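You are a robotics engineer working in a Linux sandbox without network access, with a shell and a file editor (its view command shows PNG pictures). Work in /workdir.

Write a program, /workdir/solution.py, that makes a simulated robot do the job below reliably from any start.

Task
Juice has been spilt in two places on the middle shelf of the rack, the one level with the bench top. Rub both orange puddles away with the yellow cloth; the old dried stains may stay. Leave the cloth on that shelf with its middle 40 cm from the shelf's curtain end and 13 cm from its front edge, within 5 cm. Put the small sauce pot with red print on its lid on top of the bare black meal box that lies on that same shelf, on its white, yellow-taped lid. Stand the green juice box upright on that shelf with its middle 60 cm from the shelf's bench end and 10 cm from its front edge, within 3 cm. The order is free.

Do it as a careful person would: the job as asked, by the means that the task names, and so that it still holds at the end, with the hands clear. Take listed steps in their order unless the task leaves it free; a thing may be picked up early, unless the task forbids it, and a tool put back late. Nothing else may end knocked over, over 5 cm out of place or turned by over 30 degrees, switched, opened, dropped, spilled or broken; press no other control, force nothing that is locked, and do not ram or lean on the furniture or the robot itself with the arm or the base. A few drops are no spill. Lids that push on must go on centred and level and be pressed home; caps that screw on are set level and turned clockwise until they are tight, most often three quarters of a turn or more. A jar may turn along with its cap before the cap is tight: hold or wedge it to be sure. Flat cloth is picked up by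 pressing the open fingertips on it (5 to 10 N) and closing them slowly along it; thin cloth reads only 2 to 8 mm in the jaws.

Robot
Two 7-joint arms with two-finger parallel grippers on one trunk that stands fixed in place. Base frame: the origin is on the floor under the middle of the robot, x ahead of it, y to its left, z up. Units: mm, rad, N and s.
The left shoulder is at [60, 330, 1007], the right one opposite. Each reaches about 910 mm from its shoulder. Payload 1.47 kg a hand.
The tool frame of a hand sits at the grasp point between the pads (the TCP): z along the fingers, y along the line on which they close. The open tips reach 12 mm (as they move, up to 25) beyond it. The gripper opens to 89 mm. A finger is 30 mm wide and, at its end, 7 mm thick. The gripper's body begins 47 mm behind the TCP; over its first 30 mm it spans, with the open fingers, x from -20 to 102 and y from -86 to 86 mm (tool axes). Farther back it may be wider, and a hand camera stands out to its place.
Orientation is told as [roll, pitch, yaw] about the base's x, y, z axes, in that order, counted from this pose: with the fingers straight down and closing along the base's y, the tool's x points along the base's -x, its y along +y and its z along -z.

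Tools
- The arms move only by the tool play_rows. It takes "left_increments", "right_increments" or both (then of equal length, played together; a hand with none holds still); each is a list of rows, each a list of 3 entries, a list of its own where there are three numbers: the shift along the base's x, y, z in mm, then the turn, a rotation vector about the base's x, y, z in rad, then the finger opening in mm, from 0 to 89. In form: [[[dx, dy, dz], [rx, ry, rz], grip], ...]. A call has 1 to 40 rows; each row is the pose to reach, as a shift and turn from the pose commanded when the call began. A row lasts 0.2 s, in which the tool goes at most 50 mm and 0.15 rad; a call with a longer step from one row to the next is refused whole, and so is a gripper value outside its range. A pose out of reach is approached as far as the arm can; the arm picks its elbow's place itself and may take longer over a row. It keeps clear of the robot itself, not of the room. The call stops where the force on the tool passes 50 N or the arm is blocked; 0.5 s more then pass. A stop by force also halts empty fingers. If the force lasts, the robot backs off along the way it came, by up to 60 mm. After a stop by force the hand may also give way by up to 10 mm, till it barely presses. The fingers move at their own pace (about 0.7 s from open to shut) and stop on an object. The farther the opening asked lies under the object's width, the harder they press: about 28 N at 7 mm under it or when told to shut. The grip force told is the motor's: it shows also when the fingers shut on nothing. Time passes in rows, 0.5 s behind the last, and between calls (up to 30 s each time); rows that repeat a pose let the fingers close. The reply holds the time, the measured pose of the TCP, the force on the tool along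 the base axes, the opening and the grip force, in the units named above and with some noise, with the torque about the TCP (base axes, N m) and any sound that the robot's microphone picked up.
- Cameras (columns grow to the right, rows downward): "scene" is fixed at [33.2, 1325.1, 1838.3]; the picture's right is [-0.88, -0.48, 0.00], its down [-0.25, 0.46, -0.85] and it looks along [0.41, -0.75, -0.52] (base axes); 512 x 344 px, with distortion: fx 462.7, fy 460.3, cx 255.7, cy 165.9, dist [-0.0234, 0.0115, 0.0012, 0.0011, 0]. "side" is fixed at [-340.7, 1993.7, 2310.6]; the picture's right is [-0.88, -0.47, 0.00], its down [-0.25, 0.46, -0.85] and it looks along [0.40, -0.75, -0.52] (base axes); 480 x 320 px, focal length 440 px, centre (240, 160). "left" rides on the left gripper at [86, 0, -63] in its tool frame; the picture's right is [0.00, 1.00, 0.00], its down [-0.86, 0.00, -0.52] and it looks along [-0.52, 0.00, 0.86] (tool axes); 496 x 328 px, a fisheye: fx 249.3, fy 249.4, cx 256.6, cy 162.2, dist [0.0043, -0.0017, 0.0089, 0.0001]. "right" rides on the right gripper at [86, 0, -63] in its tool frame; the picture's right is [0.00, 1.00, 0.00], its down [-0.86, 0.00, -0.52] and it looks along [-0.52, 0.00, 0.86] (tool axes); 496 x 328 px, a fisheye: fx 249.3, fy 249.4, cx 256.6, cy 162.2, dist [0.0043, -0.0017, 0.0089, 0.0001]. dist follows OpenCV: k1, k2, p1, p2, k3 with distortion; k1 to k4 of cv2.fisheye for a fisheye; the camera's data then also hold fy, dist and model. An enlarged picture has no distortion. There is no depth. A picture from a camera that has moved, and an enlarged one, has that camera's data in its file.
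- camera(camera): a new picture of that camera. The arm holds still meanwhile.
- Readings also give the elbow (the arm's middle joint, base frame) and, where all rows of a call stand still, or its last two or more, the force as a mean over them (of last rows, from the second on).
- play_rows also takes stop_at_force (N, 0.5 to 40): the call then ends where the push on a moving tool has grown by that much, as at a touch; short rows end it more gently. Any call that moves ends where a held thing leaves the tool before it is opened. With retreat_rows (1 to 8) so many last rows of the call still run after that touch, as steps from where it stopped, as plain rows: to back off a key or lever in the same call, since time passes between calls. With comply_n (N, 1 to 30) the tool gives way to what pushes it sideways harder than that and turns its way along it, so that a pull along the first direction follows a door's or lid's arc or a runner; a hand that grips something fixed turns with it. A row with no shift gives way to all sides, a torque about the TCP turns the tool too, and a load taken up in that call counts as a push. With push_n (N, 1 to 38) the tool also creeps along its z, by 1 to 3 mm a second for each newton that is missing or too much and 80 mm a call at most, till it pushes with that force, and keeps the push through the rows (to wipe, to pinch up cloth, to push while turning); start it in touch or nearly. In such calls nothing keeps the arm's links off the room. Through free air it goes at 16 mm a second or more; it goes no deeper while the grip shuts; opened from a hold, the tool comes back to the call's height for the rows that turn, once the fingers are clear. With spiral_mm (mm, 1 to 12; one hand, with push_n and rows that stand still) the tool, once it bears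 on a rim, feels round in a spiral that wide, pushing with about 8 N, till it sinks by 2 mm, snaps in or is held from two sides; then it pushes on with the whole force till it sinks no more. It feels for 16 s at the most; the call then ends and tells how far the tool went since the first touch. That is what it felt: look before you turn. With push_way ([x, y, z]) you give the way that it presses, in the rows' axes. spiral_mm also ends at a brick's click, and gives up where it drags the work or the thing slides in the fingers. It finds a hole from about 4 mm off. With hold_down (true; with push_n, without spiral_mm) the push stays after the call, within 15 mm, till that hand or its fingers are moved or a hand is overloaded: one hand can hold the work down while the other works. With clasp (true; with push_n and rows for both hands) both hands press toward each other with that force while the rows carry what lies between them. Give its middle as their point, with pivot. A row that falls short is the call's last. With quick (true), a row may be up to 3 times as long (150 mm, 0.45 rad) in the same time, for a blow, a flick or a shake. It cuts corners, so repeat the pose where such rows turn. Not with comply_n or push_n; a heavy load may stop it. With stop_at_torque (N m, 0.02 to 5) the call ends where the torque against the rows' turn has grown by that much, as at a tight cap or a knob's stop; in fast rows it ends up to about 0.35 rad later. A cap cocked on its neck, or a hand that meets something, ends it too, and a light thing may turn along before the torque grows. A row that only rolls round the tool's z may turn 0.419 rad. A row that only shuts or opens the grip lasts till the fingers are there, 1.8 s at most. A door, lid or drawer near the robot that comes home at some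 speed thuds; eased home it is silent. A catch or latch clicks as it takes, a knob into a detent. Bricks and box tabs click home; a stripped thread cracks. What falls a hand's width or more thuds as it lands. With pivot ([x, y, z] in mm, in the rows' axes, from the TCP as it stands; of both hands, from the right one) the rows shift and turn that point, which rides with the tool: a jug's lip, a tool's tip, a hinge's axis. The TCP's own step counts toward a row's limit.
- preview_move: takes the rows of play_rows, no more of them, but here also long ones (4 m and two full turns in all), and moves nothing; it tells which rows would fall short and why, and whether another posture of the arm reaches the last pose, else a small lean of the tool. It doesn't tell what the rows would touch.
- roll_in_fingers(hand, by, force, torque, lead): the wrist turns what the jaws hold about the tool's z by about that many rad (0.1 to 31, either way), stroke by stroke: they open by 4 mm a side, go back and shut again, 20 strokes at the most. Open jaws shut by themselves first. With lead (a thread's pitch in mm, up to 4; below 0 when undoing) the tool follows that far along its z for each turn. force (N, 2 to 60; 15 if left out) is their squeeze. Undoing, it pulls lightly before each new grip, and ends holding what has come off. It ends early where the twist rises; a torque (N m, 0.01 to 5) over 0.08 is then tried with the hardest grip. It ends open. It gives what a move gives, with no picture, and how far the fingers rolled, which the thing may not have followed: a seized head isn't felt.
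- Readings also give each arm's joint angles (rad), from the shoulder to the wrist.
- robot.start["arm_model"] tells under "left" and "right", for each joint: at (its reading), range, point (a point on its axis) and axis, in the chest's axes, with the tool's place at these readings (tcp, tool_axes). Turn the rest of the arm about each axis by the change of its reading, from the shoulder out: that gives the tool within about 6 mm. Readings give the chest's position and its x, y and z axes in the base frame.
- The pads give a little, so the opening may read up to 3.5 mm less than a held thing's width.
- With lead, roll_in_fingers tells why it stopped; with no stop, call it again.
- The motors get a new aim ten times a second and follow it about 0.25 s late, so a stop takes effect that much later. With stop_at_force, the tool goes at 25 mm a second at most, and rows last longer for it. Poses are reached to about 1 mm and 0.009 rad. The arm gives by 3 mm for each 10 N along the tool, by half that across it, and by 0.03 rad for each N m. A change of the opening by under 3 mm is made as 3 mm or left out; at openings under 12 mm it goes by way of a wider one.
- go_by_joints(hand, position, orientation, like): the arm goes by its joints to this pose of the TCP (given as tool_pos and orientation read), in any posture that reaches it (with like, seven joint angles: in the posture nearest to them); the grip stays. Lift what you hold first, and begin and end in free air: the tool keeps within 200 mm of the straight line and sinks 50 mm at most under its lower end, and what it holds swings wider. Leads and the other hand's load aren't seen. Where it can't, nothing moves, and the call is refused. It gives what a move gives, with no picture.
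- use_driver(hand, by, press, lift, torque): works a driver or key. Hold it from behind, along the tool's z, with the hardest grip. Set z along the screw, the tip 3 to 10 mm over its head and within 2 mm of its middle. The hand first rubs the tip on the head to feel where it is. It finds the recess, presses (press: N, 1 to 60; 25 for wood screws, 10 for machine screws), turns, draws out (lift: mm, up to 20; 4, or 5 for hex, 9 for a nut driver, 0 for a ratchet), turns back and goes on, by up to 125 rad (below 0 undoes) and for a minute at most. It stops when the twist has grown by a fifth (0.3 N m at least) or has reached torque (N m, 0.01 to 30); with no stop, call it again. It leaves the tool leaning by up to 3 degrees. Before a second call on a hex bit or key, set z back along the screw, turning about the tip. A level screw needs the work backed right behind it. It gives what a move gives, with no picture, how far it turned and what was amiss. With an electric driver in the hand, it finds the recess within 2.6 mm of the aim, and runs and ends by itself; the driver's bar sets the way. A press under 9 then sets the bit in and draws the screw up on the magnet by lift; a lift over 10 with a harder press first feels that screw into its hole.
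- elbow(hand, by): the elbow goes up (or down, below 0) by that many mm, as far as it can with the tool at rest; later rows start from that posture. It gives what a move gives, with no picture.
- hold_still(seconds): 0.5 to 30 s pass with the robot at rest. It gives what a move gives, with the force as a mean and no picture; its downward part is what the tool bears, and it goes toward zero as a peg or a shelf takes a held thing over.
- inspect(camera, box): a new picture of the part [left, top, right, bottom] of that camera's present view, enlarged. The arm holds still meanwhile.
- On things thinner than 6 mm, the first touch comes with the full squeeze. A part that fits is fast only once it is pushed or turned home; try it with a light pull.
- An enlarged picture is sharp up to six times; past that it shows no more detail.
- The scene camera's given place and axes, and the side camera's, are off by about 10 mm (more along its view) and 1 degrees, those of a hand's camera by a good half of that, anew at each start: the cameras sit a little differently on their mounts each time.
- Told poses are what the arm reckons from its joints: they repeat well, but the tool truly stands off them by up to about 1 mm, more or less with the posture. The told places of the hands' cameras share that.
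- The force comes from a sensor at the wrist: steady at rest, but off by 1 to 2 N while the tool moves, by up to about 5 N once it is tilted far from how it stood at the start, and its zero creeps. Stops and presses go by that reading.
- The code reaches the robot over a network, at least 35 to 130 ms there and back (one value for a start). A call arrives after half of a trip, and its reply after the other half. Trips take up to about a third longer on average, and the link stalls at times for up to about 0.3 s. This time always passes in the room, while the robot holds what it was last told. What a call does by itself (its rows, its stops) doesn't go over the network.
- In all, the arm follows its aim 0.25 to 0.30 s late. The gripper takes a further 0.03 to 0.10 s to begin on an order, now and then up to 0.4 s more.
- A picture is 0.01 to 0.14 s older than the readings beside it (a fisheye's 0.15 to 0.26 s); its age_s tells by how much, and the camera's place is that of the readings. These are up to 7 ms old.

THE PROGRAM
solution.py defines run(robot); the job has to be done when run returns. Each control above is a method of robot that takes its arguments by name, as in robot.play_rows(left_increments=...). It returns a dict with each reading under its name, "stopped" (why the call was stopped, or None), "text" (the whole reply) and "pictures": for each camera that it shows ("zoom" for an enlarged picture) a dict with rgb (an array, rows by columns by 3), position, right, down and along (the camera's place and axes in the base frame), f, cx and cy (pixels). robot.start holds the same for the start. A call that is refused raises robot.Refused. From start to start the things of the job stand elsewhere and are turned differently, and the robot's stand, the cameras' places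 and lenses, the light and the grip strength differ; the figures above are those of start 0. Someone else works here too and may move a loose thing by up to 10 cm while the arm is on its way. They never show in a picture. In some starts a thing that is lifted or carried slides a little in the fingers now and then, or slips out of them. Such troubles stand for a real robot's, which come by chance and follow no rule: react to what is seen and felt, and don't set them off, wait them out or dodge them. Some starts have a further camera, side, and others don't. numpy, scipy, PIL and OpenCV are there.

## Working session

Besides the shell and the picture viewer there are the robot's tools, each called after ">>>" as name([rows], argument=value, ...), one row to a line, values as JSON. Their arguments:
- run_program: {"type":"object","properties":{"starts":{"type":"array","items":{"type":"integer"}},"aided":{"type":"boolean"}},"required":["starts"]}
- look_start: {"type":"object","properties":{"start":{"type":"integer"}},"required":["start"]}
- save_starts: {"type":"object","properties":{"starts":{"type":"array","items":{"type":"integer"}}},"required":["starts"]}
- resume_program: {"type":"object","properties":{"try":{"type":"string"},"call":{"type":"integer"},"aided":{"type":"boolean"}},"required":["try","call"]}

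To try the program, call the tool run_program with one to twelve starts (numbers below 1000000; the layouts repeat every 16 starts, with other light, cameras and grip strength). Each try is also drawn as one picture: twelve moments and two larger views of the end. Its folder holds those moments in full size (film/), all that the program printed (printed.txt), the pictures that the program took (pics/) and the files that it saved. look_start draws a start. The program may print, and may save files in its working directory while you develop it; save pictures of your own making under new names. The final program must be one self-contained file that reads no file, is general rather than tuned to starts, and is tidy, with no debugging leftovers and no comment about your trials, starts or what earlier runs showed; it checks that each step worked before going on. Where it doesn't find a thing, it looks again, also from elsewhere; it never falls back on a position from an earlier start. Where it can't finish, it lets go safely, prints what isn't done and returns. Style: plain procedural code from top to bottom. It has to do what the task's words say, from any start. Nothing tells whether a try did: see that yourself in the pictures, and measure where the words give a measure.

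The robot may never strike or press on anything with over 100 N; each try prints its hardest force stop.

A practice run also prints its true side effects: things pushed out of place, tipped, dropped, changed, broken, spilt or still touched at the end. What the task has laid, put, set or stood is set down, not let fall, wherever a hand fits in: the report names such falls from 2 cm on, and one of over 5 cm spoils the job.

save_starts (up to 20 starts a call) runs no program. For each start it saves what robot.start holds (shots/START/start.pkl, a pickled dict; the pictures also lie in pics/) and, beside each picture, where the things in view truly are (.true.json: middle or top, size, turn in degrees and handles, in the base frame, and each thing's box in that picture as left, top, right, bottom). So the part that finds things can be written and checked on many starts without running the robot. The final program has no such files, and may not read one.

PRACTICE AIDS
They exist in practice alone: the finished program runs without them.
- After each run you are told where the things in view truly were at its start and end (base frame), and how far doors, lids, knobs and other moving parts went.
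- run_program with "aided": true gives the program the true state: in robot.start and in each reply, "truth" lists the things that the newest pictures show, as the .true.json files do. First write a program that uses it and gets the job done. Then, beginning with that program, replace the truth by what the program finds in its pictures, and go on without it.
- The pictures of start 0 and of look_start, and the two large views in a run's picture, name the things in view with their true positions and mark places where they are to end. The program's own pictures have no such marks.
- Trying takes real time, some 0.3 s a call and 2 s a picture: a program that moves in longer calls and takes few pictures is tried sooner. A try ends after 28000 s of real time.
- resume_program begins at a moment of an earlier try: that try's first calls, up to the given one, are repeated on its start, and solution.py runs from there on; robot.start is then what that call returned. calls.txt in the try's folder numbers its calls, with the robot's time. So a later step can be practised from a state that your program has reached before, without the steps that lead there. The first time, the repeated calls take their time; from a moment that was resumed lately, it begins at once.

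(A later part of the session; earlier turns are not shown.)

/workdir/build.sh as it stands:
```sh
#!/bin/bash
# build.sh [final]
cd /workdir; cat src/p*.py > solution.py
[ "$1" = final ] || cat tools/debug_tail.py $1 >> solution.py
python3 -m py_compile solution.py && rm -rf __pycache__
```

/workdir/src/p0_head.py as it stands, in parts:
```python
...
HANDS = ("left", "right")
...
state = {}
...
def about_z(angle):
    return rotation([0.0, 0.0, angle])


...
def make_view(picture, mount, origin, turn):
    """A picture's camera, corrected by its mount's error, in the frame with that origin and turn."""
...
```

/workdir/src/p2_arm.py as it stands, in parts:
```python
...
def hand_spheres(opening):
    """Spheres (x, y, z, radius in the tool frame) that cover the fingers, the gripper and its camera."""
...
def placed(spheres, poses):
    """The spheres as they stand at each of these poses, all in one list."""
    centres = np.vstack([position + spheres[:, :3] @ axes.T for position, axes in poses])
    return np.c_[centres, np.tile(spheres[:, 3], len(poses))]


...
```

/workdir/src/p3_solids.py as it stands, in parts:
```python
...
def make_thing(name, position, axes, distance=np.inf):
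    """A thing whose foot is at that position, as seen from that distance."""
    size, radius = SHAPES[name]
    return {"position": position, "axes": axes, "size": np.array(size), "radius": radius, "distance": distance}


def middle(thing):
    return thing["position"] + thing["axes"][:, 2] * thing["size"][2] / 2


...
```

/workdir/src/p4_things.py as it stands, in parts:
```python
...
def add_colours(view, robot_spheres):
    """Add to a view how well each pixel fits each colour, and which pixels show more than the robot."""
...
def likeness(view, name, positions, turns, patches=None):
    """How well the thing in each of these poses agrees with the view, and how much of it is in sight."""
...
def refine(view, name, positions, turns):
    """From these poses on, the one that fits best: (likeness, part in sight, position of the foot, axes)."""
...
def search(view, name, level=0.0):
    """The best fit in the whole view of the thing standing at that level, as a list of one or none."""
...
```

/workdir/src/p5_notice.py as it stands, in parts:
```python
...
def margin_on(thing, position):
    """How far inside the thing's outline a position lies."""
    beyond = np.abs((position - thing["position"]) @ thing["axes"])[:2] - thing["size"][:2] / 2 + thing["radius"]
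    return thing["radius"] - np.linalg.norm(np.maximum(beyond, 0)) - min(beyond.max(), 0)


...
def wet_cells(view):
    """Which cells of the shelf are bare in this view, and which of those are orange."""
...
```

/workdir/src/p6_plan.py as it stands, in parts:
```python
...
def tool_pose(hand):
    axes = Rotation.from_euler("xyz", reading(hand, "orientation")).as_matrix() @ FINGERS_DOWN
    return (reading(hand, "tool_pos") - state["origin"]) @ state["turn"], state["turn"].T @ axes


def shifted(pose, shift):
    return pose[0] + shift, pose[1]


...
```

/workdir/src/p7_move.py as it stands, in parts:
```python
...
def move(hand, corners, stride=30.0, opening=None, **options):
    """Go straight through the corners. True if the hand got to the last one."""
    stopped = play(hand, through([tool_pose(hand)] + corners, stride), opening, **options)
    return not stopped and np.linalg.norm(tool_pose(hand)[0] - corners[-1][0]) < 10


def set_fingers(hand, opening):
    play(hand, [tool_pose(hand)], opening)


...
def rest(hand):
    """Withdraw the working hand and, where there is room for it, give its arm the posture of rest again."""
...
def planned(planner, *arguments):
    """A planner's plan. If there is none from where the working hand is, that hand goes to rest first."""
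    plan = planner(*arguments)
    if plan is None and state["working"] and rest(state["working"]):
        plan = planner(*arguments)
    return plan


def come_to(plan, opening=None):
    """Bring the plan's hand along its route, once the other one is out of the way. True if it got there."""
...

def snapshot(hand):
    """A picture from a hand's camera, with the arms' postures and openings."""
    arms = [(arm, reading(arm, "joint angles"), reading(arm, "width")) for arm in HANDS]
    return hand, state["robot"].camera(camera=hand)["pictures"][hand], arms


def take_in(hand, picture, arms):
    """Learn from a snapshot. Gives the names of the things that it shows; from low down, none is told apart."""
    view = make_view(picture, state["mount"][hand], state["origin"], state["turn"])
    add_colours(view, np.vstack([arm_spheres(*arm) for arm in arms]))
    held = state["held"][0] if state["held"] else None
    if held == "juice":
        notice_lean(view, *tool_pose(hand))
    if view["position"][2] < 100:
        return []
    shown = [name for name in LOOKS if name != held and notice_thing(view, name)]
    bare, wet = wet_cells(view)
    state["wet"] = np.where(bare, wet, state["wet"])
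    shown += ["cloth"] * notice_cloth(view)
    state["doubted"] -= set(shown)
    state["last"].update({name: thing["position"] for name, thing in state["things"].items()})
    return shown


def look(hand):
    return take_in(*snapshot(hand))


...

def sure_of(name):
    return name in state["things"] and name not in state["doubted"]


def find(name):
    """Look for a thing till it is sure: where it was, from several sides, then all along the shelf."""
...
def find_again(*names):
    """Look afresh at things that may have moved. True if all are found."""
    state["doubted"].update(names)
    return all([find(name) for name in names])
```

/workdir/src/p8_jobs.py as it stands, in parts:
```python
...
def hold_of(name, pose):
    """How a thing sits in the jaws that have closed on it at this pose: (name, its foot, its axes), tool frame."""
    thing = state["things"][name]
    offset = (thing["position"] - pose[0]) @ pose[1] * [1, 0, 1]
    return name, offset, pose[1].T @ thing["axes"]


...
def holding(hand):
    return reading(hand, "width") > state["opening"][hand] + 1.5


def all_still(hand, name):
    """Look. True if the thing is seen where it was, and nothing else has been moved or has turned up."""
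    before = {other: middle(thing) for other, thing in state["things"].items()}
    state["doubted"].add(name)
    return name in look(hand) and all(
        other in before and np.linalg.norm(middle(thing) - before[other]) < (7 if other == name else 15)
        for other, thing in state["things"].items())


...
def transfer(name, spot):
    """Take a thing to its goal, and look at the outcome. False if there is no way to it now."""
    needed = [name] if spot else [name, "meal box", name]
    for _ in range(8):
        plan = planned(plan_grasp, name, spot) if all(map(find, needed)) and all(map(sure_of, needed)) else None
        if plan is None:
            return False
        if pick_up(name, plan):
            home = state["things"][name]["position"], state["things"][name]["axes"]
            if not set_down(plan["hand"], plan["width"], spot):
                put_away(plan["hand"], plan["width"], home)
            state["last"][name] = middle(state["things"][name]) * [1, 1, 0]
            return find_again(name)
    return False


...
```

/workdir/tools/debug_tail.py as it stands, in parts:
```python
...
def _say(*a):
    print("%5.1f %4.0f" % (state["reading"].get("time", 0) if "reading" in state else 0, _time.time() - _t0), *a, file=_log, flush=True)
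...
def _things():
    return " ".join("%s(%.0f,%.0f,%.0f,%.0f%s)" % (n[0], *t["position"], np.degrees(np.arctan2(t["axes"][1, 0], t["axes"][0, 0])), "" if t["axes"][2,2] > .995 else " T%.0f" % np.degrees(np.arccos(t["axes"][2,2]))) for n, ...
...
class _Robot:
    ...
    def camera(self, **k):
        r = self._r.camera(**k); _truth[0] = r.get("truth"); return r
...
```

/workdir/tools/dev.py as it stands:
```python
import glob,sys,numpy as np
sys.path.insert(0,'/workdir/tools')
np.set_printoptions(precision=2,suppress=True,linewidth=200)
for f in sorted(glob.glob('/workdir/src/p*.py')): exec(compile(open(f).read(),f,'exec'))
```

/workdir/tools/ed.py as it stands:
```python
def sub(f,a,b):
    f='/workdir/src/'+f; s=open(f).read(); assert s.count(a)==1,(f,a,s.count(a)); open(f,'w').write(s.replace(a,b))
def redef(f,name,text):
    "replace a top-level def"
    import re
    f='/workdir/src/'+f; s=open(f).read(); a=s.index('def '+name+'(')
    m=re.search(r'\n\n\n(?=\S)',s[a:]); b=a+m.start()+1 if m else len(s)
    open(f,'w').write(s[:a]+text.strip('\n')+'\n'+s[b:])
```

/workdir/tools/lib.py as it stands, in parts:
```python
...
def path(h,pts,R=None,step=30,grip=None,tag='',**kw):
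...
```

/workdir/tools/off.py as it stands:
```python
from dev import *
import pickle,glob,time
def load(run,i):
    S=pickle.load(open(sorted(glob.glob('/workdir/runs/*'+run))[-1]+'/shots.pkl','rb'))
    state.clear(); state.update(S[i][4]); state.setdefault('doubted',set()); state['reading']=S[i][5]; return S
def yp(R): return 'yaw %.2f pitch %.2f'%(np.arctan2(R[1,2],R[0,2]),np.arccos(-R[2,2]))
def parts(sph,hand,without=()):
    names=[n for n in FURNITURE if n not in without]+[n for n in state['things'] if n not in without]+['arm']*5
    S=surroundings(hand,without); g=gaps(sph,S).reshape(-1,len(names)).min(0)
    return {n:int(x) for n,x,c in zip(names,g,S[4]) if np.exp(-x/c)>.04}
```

```bash
cd /workdir/tools && cat > /tmp/t.py <<'EOF'
import sys; sys.path.insert(0,'/workdir/tools')
from off import *
import json
R=pickle.load(open('/tmp/part.pkl','rb')); A=np.array([r[2:] for r in R])
d,gap,s,sh,shift,s0,h0,fs,fh,fd,fe=A.T
same=d<15; moved=~same; near=gap<110
print(same.sum(),moved.sum(),(moved&near).sum())
for lo in (0.15,0.25,0.35,0.45):
  for t in (0.5,0.55,0.62):
    m=(s<t)&(h0>lo); print('R1 h0>%.2f s<%.2f: fa %d det %d near %d'%(lo,t,(m&same).sum(),(m&moved).sum(),(m&moved&near).sum()))
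for lo in (0.15,0.25,0.35,0.45):
  for t in (0.6,0.65,0.7,0.77):
    m=(fs>t)&(fs>s0+0.08)&(fh>lo)&(fd>20)&(fd<130); print('R2 fh>%.2f fs>%.2f: fa %d det %d near %d'%(lo,t,(m&same).sum(),(m&moved).sum(),(m&moved&near).sum()))
print('same, by gap:'); 
for r in sorted([r for r in R if r[2]<15],key=lambda r:r[3])[::5]: print(r[0][:3],r[0][9:],r[1],np.round(r[3:],2))
# 117
load('021_start101',7); state['origin']=np.array([549.,-350,909]); state['turn']=np.eye(3)
for n in (46,48,51,54):
    f='/workdir/runs/023_start117/pics/%03d_right'%n; pic=json.load(open(f+'.json')); pic['rgb']=cv2.imread(f+'.png')[...,::-1]
    v=make_view(pic,np.zeros(6),state['origin'],state['turn'])
    cam=np.array([[0,1,0],[-.86,0,-.52],[-.52,0,.86]]); tool=v['axes'].T@cam; tcp=v['position']-tool@[86,0,-63]
    v=add_colours(v,placed(hand_spheres(84),[(tcp,tool)])); b=state['things']['meal box']; pose=b['position'][None],b['axes'][None]
    print(n,tcp,refine(v,'meal box',*pose)[:3],likeness(v,'meal box',*pose),search(v,'meal box')[0][:3])
EOF
python3 /tmp/t.py
```

```text
131 537 144
R1 h0>0.15 s<0.50: fa 0 det 81 near 41
R1 h0>0.15 s<0.55: fa 2 det 105 near 49
R1 h0>0.15 s<0.62: fa 4 det 138 near 67
R1 h0>0.25 s<0.50: fa 0 det 79 near 41
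R1 h0>0.25 s<0.55: fa 0 det 91 near 46
R1 h0>0.25 s<0.62: fa 0 det 115 near 57
R1 h0>0.35 s<0.50: fa 0 det 59 near 31
R1 h0>0.35 s<0.55: fa 0 det 61 near 33
R1 h0>0.35 s<0.62: fa 0 det 76 near 40
R1 h0>0.45 s<0.50: fa 0 det 37 near 22
R1 h0>0.45 s<0.55: fa 0 det 37 near 22
R1 h0>0.45 s<0.62: fa 0 det 48 near 27
R2 fh>0.15 fs>0.60: fa 23 det 192 near 103
R2 fh>0.15 fs>0.65: fa 19 det 177 near 96
R2 fh>0.15 fs>0.70: fa 12 det 146 near 71
R2 fh>0.15 fs>0.77: fa 5 det 94 near 35
R2 fh>0.25 fs>0.60: fa 15 det 144 near 94
R2 fh>0.25 fs>0.65: fa 13 det 137 near 87
R2 fh>0.25 fs>0.70: fa 8 det 114 near 64
R2 fh>0.25 fs>0.77: fa 3 det 79 near 33
R2 fh>0.35 fs>0.60: fa 7 det 104 near 63
R2 fh>0.35 fs>0.65: fa 6 det 99 near 58
R2 fh>0.35 fs>0.70: fa 3 det 89 near 48
R2 fh>0.35 fs>0.77: fa 3 det 74 near 33
R2 fh>0.45 fs>0.60: fa 2 det 72 near 35
R2 fh>0.45 fs>0.65: fa 2 det 72 near 35
R2 fh>0.45 fs>0.70: fa 2 det 72 near 35
R2 fh>0.45 fs>0.77: fa 2 det 67 near 30
same, by gap:
020 98 19 [31.13  0.99  0.74  1.05  0.98  0.74  0.99  0.73  0.78  1.08]
012 66 8 [37.59  0.87  0.33 11.81  0.52  0.25  0.66  0.32 54.71 54.06]
014 85 5 [62.26  0.97  0.38  0.7   0.97  0.38  0.72  0.35 25.32 26.03]
020 85 7 [63.52  0.97  0.38  1.75  0.91  0.36  0.72  0.35 26.77 27.08]
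013 88 6 [64.6   0.85  0.23  4.27  0.78  0.19  0.78  0.17 49.41 47.5 ]
011 55 5 [81.29  0.9   0.84  0.    0.9   0.84  0.9   0.84  0.35  3.04]
020 98 10 [91.    0.55  0.09  2.1   0.53  0.08  0.75  0.25 61.86 61.75]
020 66 9 [92.82  0.87  0.31  9.61  0.52  0.25  0.65  0.4  56.7  56.78]
022 15 5 [103.38   0.94   1.     0.     0.94   1.     0.94   1.     0.49   5.6 ]
009 32 4 [112.16   0.52   0.05  17.85   0.46   0.03   0.     0.     0.     0.  ]
011 60 5 [120.2    0.95   0.77   2.04   0.94   0.75   0.95   0.77   1.88   8.14]
010 43 4 [135.19   0.57   0.16  13.25   0.51   0.11   0.     0.     0.     0.  ]
010 38 5 [152.31   0.46   0.03  20.29   0.46   0.03   0.     0.     0.     0.  ]
021 106 7 [162.52   0.86   0.22   6.11   0.7    0.19   0.75   0.21  60.58  58.65]
022 1 7 [163.82   0.8    0.18  16.03   0.68   0.16   0.8    0.19  22.05  19.81]
020 65 10 [164.64   0.81   0.15  13.76   0.69   0.14   0.78   0.2   80.48  81.03]
013 83 5 [166.97   0.46   0.03  20.29   0.46   0.03   0.61   0.35 279.37 280.33]
012 67 7 [168.27   0.46   0.03  20.29   0.46   0.03   0.59   0.31 280.36 279.72]
020 100 7 [183.47   0.53   0.08  14.75   0.49   0.04   0.65   0.19  80.65  81.72]
021 116 8 [186.82   0.49   0.04  11.88   0.46   0.03   0.     0.     0.     0.  ]
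014 93 7 [212.98   0.46   0.03  20.29   0.46   0.03   0.68   0.64 479.54 479.53]
022 13 6 [214.85   0.52   0.06  13.07   0.46   0.03   0.7    0.47 476.02 479.53]
021 105 8 [248.91   0.46   0.03  20.29   0.46   0.03   0.48   0.18 180.48 181.77]
012 73 7 [253.85   0.46   0.03  20.29   0.46   0.03   0.     0.     0.     0.  ]
011 56 19 [263.27   0.46   0.03  20.29   0.46   0.03   0.74   0.59 402.77 404.51]
021 110 8 [273.88   0.46   0.03  20.29   0.46   0.03   0.77   0.48 498.83 500.79]
011 62 16 [354.87   0.46   0.03  20.29   0.46   0.03   0.76   0.48 467.13 466.09]
46 [135.04 204.77  88.74] (np.float32(0.30697852), np.float32(0.30870187), array([ 49.7, 212.8,   0. ])) (array([0.29], dtype=float32), array([0.32], dtype=float32)) (np.float32(0.5334404), np.float32(0.29207122), array([242.9 , 186.55,   0.  ]))
48 [153.35 201.95  70.2 ] (np.float32(0.5732298), np.float32(0.12351673), array([ 56.7 , 208.95,   0.  ])) (array([0.3], dtype=float32), array([0.16], dtype=float32)) (np.float32(0.6699269), np.float32(0.35409927), array([108.85, 118.65,   0.  ]))
51 [135.9  204.29  86.  ] (np.float32(0.30729157), np.float32(0.31544408), array([ 50.4, 204.4,   0. ])) (array([0.29], dtype=float32), array([0.3], dtype=float32)) (np.float32(0.5641818), np.float32(0.3212873), array([234.15, 179.2 ,   0.  ]))
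54 [132.16 205.07  84.33] (np.float32(0.3074076), np.float32(0.31424135), array([ 53.2 , 204.75,   0.  ])) (array([0.23], dtype=float32), array([0.29], dtype=float32)) (np.float32(0.7702355), np.float32(0.44592455), array([ 79.1 , 120.05,   0.  ]))
```

```bash
cd /workdir && cat > /tmp/t.py <<'EOF'
import pickle,numpy as np
R=pickle.load(open('/tmp/part.pkl','rb')); A=np.array([r[2:] for r in R])
d,gap,s,sh,shift,s0,h0,fs,fh,fd,fe=A.T
same=d<15; moved=~same; near=gap<110
r1=(s<.616)&(h0>.25)
print((moved&near).sum())
for lo in (0.2,0.25,0.3):
  for t in (0.62,0.68,0.72):
   for mg in (0.05,0.1):
    m=r1|((fs>t)&(fs>s+mg)&(fh>lo)&(fd>20)&(fd<130)); print('fh>%.2f fs>%.2f m%.2f: fa %d det %d near %d'%(lo,t,mg,(m&same).sum(),(m&moved).sum(),(m&moved&near).sum()))
m=(s>.77)&(shift<12); print('wrongly confirmed',(m&moved).sum(), 'full-fit rival', (moved&near&(fs>.77)&(fh>.78)).sum())
EOF
python3 /tmp/t.py; sed -n '/^def notice_thing/,/^def notice_lean/p' src/p5_notice.py
```

```text
144
fh>0.20 fs>0.62 m0.05: fa 8 det 221 near 111
fh>0.20 fs>0.62 m0.10: fa 6 det 217 near 108
fh>0.20 fs>0.68 m0.05: fa 6 det 193 near 91
fh>0.20 fs>0.68 m0.10: fa 5 det 191 near 90
fh>0.20 fs>0.72 m0.05: fa 3 det 172 near 73
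fh>0.20 fs>0.72 m0.10: fa 3 det 172 near 73
fh>0.25 fs>0.62 m0.05: fa 5 det 191 near 105
fh>0.25 fs>0.62 m0.10: fa 3 det 188 near 102
fh>0.25 fs>0.68 m0.05: fa 4 det 173 near 87
fh>0.25 fs>0.68 m0.10: fa 3 det 172 near 86
fh>0.25 fs>0.72 m0.05: fa 2 det 157 near 71
fh>0.25 fs>0.72 m0.10: fa 2 det 157 near 71
fh>0.30 fs>0.62 m0.05: fa 2 det 178 near 100
fh>0.30 fs>0.62 m0.10: fa 2 det 175 near 97
fh>0.30 fs>0.68 m0.05: fa 2 det 162 near 84
fh>0.30 fs>0.68 m0.10: fa 2 det 161 near 83
fh>0.30 fs>0.72 m0.05: fa 2 det 148 near 70
fh>0.30 fs>0.72 m0.10: fa 2 det 148 near 70
wrongly confirmed 0 full-fit rival 25
def notice_thing(view, name):
    """Keep, correct or forget what is known of a thing. True if the view shows it."""
    known, needed, stays = state["things"].get(name), SURE[name], False
    behind_pot = name == "meal box" and state["held"] and state["held"][0] == "pot"
    least_shown = 0.9 if name == "bag" else 0.45 if behind_pot else 0.78
    if known:
        pose, sure = (known["position"][None], known["axes"][None]), needed if standing(known["axes"]) else SURE_FALLEN
        score, shown, position, axes = refine(view, name, *pose)
        shift, distance = np.linalg.norm(position - known["position"]), np.linalg.norm(position - view["position"])
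        stays = score > 0.88 * sure and shift < 12
        if stays and score > sure:
            if shown > least_shown and (distance / shown < 1.25 * known["distance"] or shift > 0.03 * distance):
                state["things"][name] = make_thing(name, position, axes, distance / shown)
            return True
        (score_there,), (shown_there,) = likeness(view, name, *pose)
        needed = max(needed + 0.08 * (shown_there < least_shown), score_there + 0.08)
        if score < 0.8 * sure and shown_there > least_shown and distance < 8 * known["size"].max():
            del state["things"][name]
            state["doubted"].add(name)
    fit = best_fit(view, name)
    if fit is None:
        return stays
    score, shown, position, axes = fit
    leap = np.linalg.norm(position - state["last"].get(name, position)) > 150
    if score < max(needed, SURE[name] + 0.08 * leap) or shown < least_shown:
        return stays
    state["things"][name] = make_thing(name, position, axes, np.linalg.norm(position - view["position"]) / shown)
    return True


def notice_lean(view, tcp, tool):
```

```bash
cd /workdir && cat > /tmp/e7.py <<'EOF'
import sys; sys.path.insert(0,'/workdir/tools')
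from ed import *
sub('p5_notice.py','def notice_lean(view','''def seems_moved(view, name):
    """For a thing that is only partly in sight: True if its place looks bare, or a part of it shows near by."""
    known = state["things"][name]
    pose = known["position"][None], known["axes"][None]
    score, (shown_there,) = refine(view, name, *pose)[0], likeness(view, name, *pose)[1]
    return score < 0.62 and shown_there > 0.25 or any(
        rival > max(0.62, score + 0.1) and shown > 0.25 and 20 < np.linalg.norm(position - known["position"]) < 130
        for rival, shown, position, _ in search(view, name))


def notice_lean(view''')
sub('p7_move.py','''    bare, wet = wet_cells(view)
''','''    if not held and "meal box" not in shown and sure_of("meal box") and seems_moved(view, "meal box"):
        state["doubted"].add("meal box")
    bare, wet = wet_cells(view)
''')
s=open('/workdir/src/p7_move.py').read()
d='''def sure_of(name):
    return name in state["things"] and name not in state["doubted"]


'''
assert d in s; s=s.replace(d,'').replace('def snapshot(hand):',d+'def snapshot(hand):'); open('/workdir/src/p7_move.py','w').write(s)
redef('p8_jobs.py','all_still','''
def all_still(hand, names):
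    """Look. True if the first of these things is seen, none is in doubt, and nothing has moved or turned up."""
    before = {name: middle(thing) for name, thing in state["things"].items()}
    state["doubted"].add(names[0])
    look(hand)
    return all(map(sure_of, names)) and all(
        name in before and np.linalg.norm(middle(thing) - before[name]) < (7 if name == names[0] else 15)
        for name, thing in state["things"].items())
''')
redef('p8_jobs.py','pick_up','''
def look_round(point):
    """After a move that met something: look afresh at all that stands near a point."""
    find_again(*[name for name, thing in state["things"].items() if margin_on(thing, point) > -180])


def pick_up(names, plan):
    """Come up to the first of these things, watching them on the way, and close the jaws on it. True if it is held."""
    name, hand, (hover, grasp) = names[0], plan["hand"], plan["corners"]
    aim = middle(state["things"][name])
    if come_to(plan, plan["opening"]):
        if not all_still(hand, names):
            return False
        if move(hand, [(0.6 * hover[0] + 0.4 * grasp[0], grasp[1])], 15.0):
            if not all_still(hand, names):
                move(hand, [hover], 15.0)
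                look(hand)
                return False
            if move(hand, [shifted(grasp, (middle(state["things"][name]) - aim) * [1, 1, 0])], 8.0, stop_at_force=5):
                set_fingers(hand, plan["width"] - 7.5)
                if holding(hand):
                    state["held"] = hold_of(name, tool_pose(hand))
                    return True
                set_fingers(hand, plan["opening"])
        move(hand, [hover], 15.0)
    look_round(aim)
    return False
''')
sub('p8_jobs.py','''    for _ in range(8):
        plan = planned(plan_grasp''','''    for attempt in range(8):
        plan = planned(plan_grasp''')
sub('p8_jobs.py','        if pick_up(name, plan):','        if pick_up(needed if attempt < 4 else [name], plan):')
EOF
python3 /tmp/e7.py; python3 - <<'EOF'
import pickle,numpy as np
s=pickle.load(open('/workdir/shots/5/start.pkl','rb'))
keep={k:s[k] for k in ('arm_model','chest position')}
def plain(x):
    if isinstance(x,dict): return {k:plain(v) for k,v in x.items()}
    return np.asarray(x).tolist()
open('/workdir/tools/resume117.py','w').write('''
wiped = juice_placed = lambda: True
_KEEP = %r
def find_puddles():
    b = make_thing("meal box", np.array([59., 202, 0]), about_z(np.radians(75)), 250.)
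    _say("SEEN", _things()); state["things"]["meal box"] = b; state["last"]["meal box"] = b["position"]; state["doubted"].clear()
    rest(state["working"])
    return True
_r0 = run
class _Proxy:
    def __init__(self, r): self._r = r
    def __getattr__(self, n): return getattr(self._r, n)
def run(robot):
    r = robot.play_rows(right_increments=[[[-20 * k, 0, 8 * k], [0, 0, 0], 89] for k in range(1, 13)])
    p = _Proxy(robot); p.start = {**r, **_KEEP, "pictures": {h: robot.camera(camera=h)["pictures"][h] for h in HANDS}}
    _r0(p)
'''%plain(keep))
EOF
./build.sh tools/resume117.py
```

```text
(no output)
```

>>> resume_program(try="023_start117", call=35, aided=true)

```text
start 117: the program ran to its end; ended at 188 s after 47 calls; force stops 0; side effects: none; picture: runs/024_start117/film.png
truly, at the start (base frame, mm): cleaning cloth middle [670.0, 449.0, 921.0], its own corners [[591.0, 517.0, 912.0], [588.0, 503.0, 918.0], [581.0, 504.0, 923.0], [600.0, 517.0, 930.0]], 29% lying open; middle rack shelf top [759.0, 250.0, 909.0], turned -90.0 degrees; chilli sauce pot middle [727.0, -150.0, 925.0], turned -96.0 degrees; taped box of rice middle [608.0, -148.0, 934.0], turned 75.0 degrees; juice box middle [750.0, 110.0, 968.0], turned -90.0 degrees; order slip middle [579.0, 428.0, 1456.0], its own corners [[550.0, 436.0, 1334.0], [550.0, 374.0, 1339.0], [626.0, 414.0, 1577.0], [625.0, 473.0, 1572.0]], 37% lying open; bag of order one middle [645.0, 42.0, 1481.0]; order slip middle [599.0, 144.0, 1479.0], its own corners [[554.0, 189.0, 1351.0], [546.0, 127.0, 1358.0], [641.0, 106.0, 1605.0], [648.0, 162.0, 1593.0]], 44% lying open; bag of order two middle [635.0, 352.0, 1474.0]
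truly, at the end (base frame, mm): cleaning cloth middle [685.0, 446.0, 923.0], its own corners [[618.0, 521.0, 912.0], [611.0, 509.0, 918.0], [602.0, 507.0, 923.0], [622.0, 523.0, 929.0]], 25% lying open; middle rack shelf top [759.0, 250.0, 909.0], turned -90.0 degrees; chilli sauce pot middle [630.0, -224.0, 976.0], turned -150.0 degrees; taped box of rice middle [630.0, -225.0, 934.0], turned 74.0 degrees; juice box middle [750.0, 110.0, 968.0], turned -90.0 degrees; order slip middle [579.0, 428.0, 1456.0], its own corners [[550.0, 436.0, 1334.0], [550.0, 374.0, 1339.0], [626.0, 414.0, 1577.0], [625.0, 473.0, 1572.0]], 37% lying open; bag of order two middle [635.0, 352.0, 1474.0]
truly, parts that move: spray bottle trigger turns from 0 (shut) to 20 (open) degrees: -0 at the start, -0 to -0 on the way, -0 at the end
```

```bash
cd /workdir && sed -n '/SEEN/,$p' runs/024_start117/log.txt | sed -E 's/ [jbc]\([^)]*\)//g; s/wet.*//; s/clean\([^)]*\)//; s/juice\([^)]*\)//; s/stopped.*/STOPPED/' | cut -c1-130 | head -70; git status 2>/dev/null | head -1; ls bak | tail -3
```

```text
119.3  529 SEEN m(80,127,0,75) p(179,202,0,0)
125.8  538    play l 6 [-207.  713.  252.] yaw 0.01 pitch 0.66 w 88.8 g 0 F [ 0.2  0.4 -0.6]  
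125.8  538 >transfer pot
125.8  540   plan right cost 0.33 total 0.54 [179. 202.  33.] yaw -0.19 pitch 0.65 vias 1 0.8s
125.8  540 >pick_up
132.3  553    play r 14 [136. 209.  89.] yaw -0.19 pitch 0.65 w 84.0 g 0 F [0.3 0.1 0.3]  
132.3  555   look#4 r pb m(59,202,0,75) p(177,199,0,0) 
132.3  555     truth  chill(171,203,17,y-96.0,t0) taped(74,128,26,y74.0,t0) 
132.3  555 <pick_up False
136.3  562    play r 8 [-110.  203.  219.] yaw 0.15 pitch 0.90 w 88.8 g 0 F [ 0.8 -0.2 -0.9]  
136.3  565   look#5 r mjpb p(177,199,0,0) m(79,128,0,75) 
136.3  565     truth  chill(171,203,17,y-96.0,t0) taped(74,128,26,y74.0,t0) 
136.3  567   plan right cost 0.40 total 0.62 [177. 199.  33.] yaw 0.41 pitch 0.65 vias 1 0.3s
136.3  567 >pick_up
142.1  577    play r 9 [139. 182.  89.] yaw 0.41 pitch 0.65 w 84.0 g 0 F [ 0.5  0.3 -0.6]  
142.1  579   look#6 r mpb p(179,205,0,0) m(79,128,0,75) 
142.1  579     truth  chill(171,203,17,y-96.0,t0) taped(74,128,26,y74.0,t0) 
144.6  585    play r 2 [153. 189.  65.] yaw 0.40 pitch 0.65 w 84.0 g 0 F [ 0.9 -0.2 -0.9]  
144.6  587   look#7 r pb p(178,203,0,0) m(79,128,0,75) 
144.6  587     truth  chill(171,203,17,y-96.0,t0) taped(74,128,26,y74.0,t0) 
148.0  596    play r 6 [178. 204.  33.] yaw 0.40 pitch 0.65 w 84.0 g 0 F [ 1.1  0.  -0.7] ['stop_at_force'] 
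149.2  601    play r 1 [178. 204.  33.] yaw 0.40 pitch 0.65 w 52.0 g 10 F [ 1.3 -0.6 -0.4]  
149.2  601 <pick_up True
149.2  601 >set_down right 54.0
150.4  607    play r 3 [178. 203.  49.] yaw 0.40 pitch 0.65 w 52.0 g 10 F [ 1.  -0.5 -1.4]  
150.4  607 >sight_box right 54.0
150.4  610   plan right cost 0.09 total 0.35 [ 39. 128.  99.] yaw -0.33 pitch 0.65 vias 2 3.3s
158.3  634    play r 20 [ 39. 129.  99.] yaw -0.34 pitch 0.65 w 52.0 g 10 F [ 0.2  0.2 -0.1]  
158.3  636   look#8 r mb p(39,129,66,-42) m(79,125,0,75) 
158.3  636     truth  chill(33,131,83,y-141.0,t0) taped(74,128,26,y74.0,t0) 
158.3  636 <sight_box True
158.3  636   plan right cost 0.09 total 0.10 [ 80. 125.  99.] yaw -0.49 pitch 0.65 vias 0 0.0s
160.3  640    play r 4 [ 80. 125. 100.] yaw -0.49 pitch 0.65 w 52.0 g 10 F [-0.1  0.3  0.6]  
160.3  641   look#9 r mb p(80,125,67,-52) m(79,125,0,75) 
160.3  641     truth  chill(74,128,84,y-150.0,t0) taped(74,128,26,y74.0,t0) 
163.6  649    play r 12 [ 80. 125.  84.] yaw -0.49 pitch 0.65 w 52.0 g 10 F [-0.2  0.4  1.1] ['stop_at_force'] STOPPED
164.6  650    play r 1 [ 80. 125.  84.] yaw -0.49 pitch 0.65 w 78.0 g 0 F [-0.2  0.3  0.8]  
166.2  653    play r 5 [ 52. 140. 146.] yaw -0.49 pitch 0.65 w 78.0 g 0 F [-0.2  0.   0.4]  
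166.2  653 <set_down True
169.3  657    play r 12 [-91. 125. 220.] yaw 0.09 pitch 0.90 w 88.8 g 0 F [ 0.8  0.  -0.9]  
169.3  658   look#10 r mjpb p(79,126,50,-52) m(79,125,0,75) 
169.3  658     truth  chill(74,129,68,y-150.0,t0) taped(74,128,26,y74.0,t0) 
169.3  658 <transfer True
172.7  662    play r 11 [ 33. 464. 220.] yaw 0.27 pitch 0.90 w 88.8 g 0 F [ 1.1  0.  -1.7]  
172.7  664   look#11 r mjb p(79,126,50,-52) m(79,125,0,75) 
172.7  664     truth  chill(74,129,68,y-150.0,t0) taped(74,128,26,y74.0,t0) 
177.2  670    play r 11 [-90. 127. 221.] yaw 0.09 pitch 0.90 w 88.8 g 0 F [ 0.8 -0.1 -0.9]  
177.2  672   look#12 r mjpb p(80,127,50,-52) m(79,125,0,75) 
177.2  672     truth  chill(74,129,68,y-150.0,t0) taped(74,128,26,y74.0,t0) 
180.0  678    play r 7 [-206.   -7.  251.] yaw 0.01 pitch 0.65 w 88.8 g 0 F [ 0.6  0.  -0.6]  
181.4  680    joints r 0.38 -1.22 -0.21 2.51 -0.35 1.22 0.22 off 0.03   
182.8  682    joints r -0.03 -1.14 -0.07 2.54 -0.02 1.09 -0.08 off 0.00   
184.6  685    play l 6 [-38. 796. 220.] yaw 0.08 pitch 0.90 w 88.8 g 0 F [ 0.3  0.  -0.1]  
184.6  687   look#13 l jc p(80,127,50,-52) m(79,125,0,75) 
184.6  687     truth  chill(74,129,68,y-150.0,t0) taped(74,128,26,y74.0,t0) 
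188.0  693    play l 6 [-207.  712.  252.] yaw 0.01 pitch 0.66 w 88.8 g 0 F [ 0.1 -0.3 -0.2]  
188.0  693 END p(80,127,50,-52) m(79,125,0,75)
019
021
022
```

```bash
cd /workdir && cat build.sh && ./build.sh final && wc solution.py && awk 'length>120' solution.py | wc -l && python3 -m pyflakes solution.py 2>&1 | head; ls; ls bak src tools
```

```text
#!/bin/bash
# build.sh [final]
cd /workdir; cat src/p*.py > solution.py
[ "$1" = final ] || cat tools/debug_tail.py $1 >> solution.py
python3 -m py_compile solution.py && rm -rf __pycache__
 1531  9379 75121 solution.py
0
python3.13: No module named pyflakes
bak
build.sh
pics
runs
shots
solution.py
src
start0
tools
v
bak:
009
010
011
012
014
019
021
022

src:
p0_head.py
p1_rack.py
p2_arm.py
p3_solids.py
p4_things.py
p5_notice.py
p6_plan.py
p7_move.py
p8_jobs.py

tools:
__pycache__
brief.py
cam.py
collect.py
data.py
debug_tail.py
dev.py
ed.py
iktest.py
lib.py
mont.py
movedbox.py
nowipe.py
off.py
pics.py
potonly.py
resume117.py
shots.py
showfit.py
showwet.py
stress.py
summ.py
t1.py
t_all.py
t_col.py
t_fall.py
t_fing.py
t_geo.py
t_held.py
t_hold.py
t_hold2.py
t_juice.py
t_lean.py
t_loc.py
t_ortho.py
t_part.py
t_pred.py
t_rack.py
t_route.py
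t_slide.py
t_twist.py
t_unw.py
t_wet.py
topple.py
windtest.py
```

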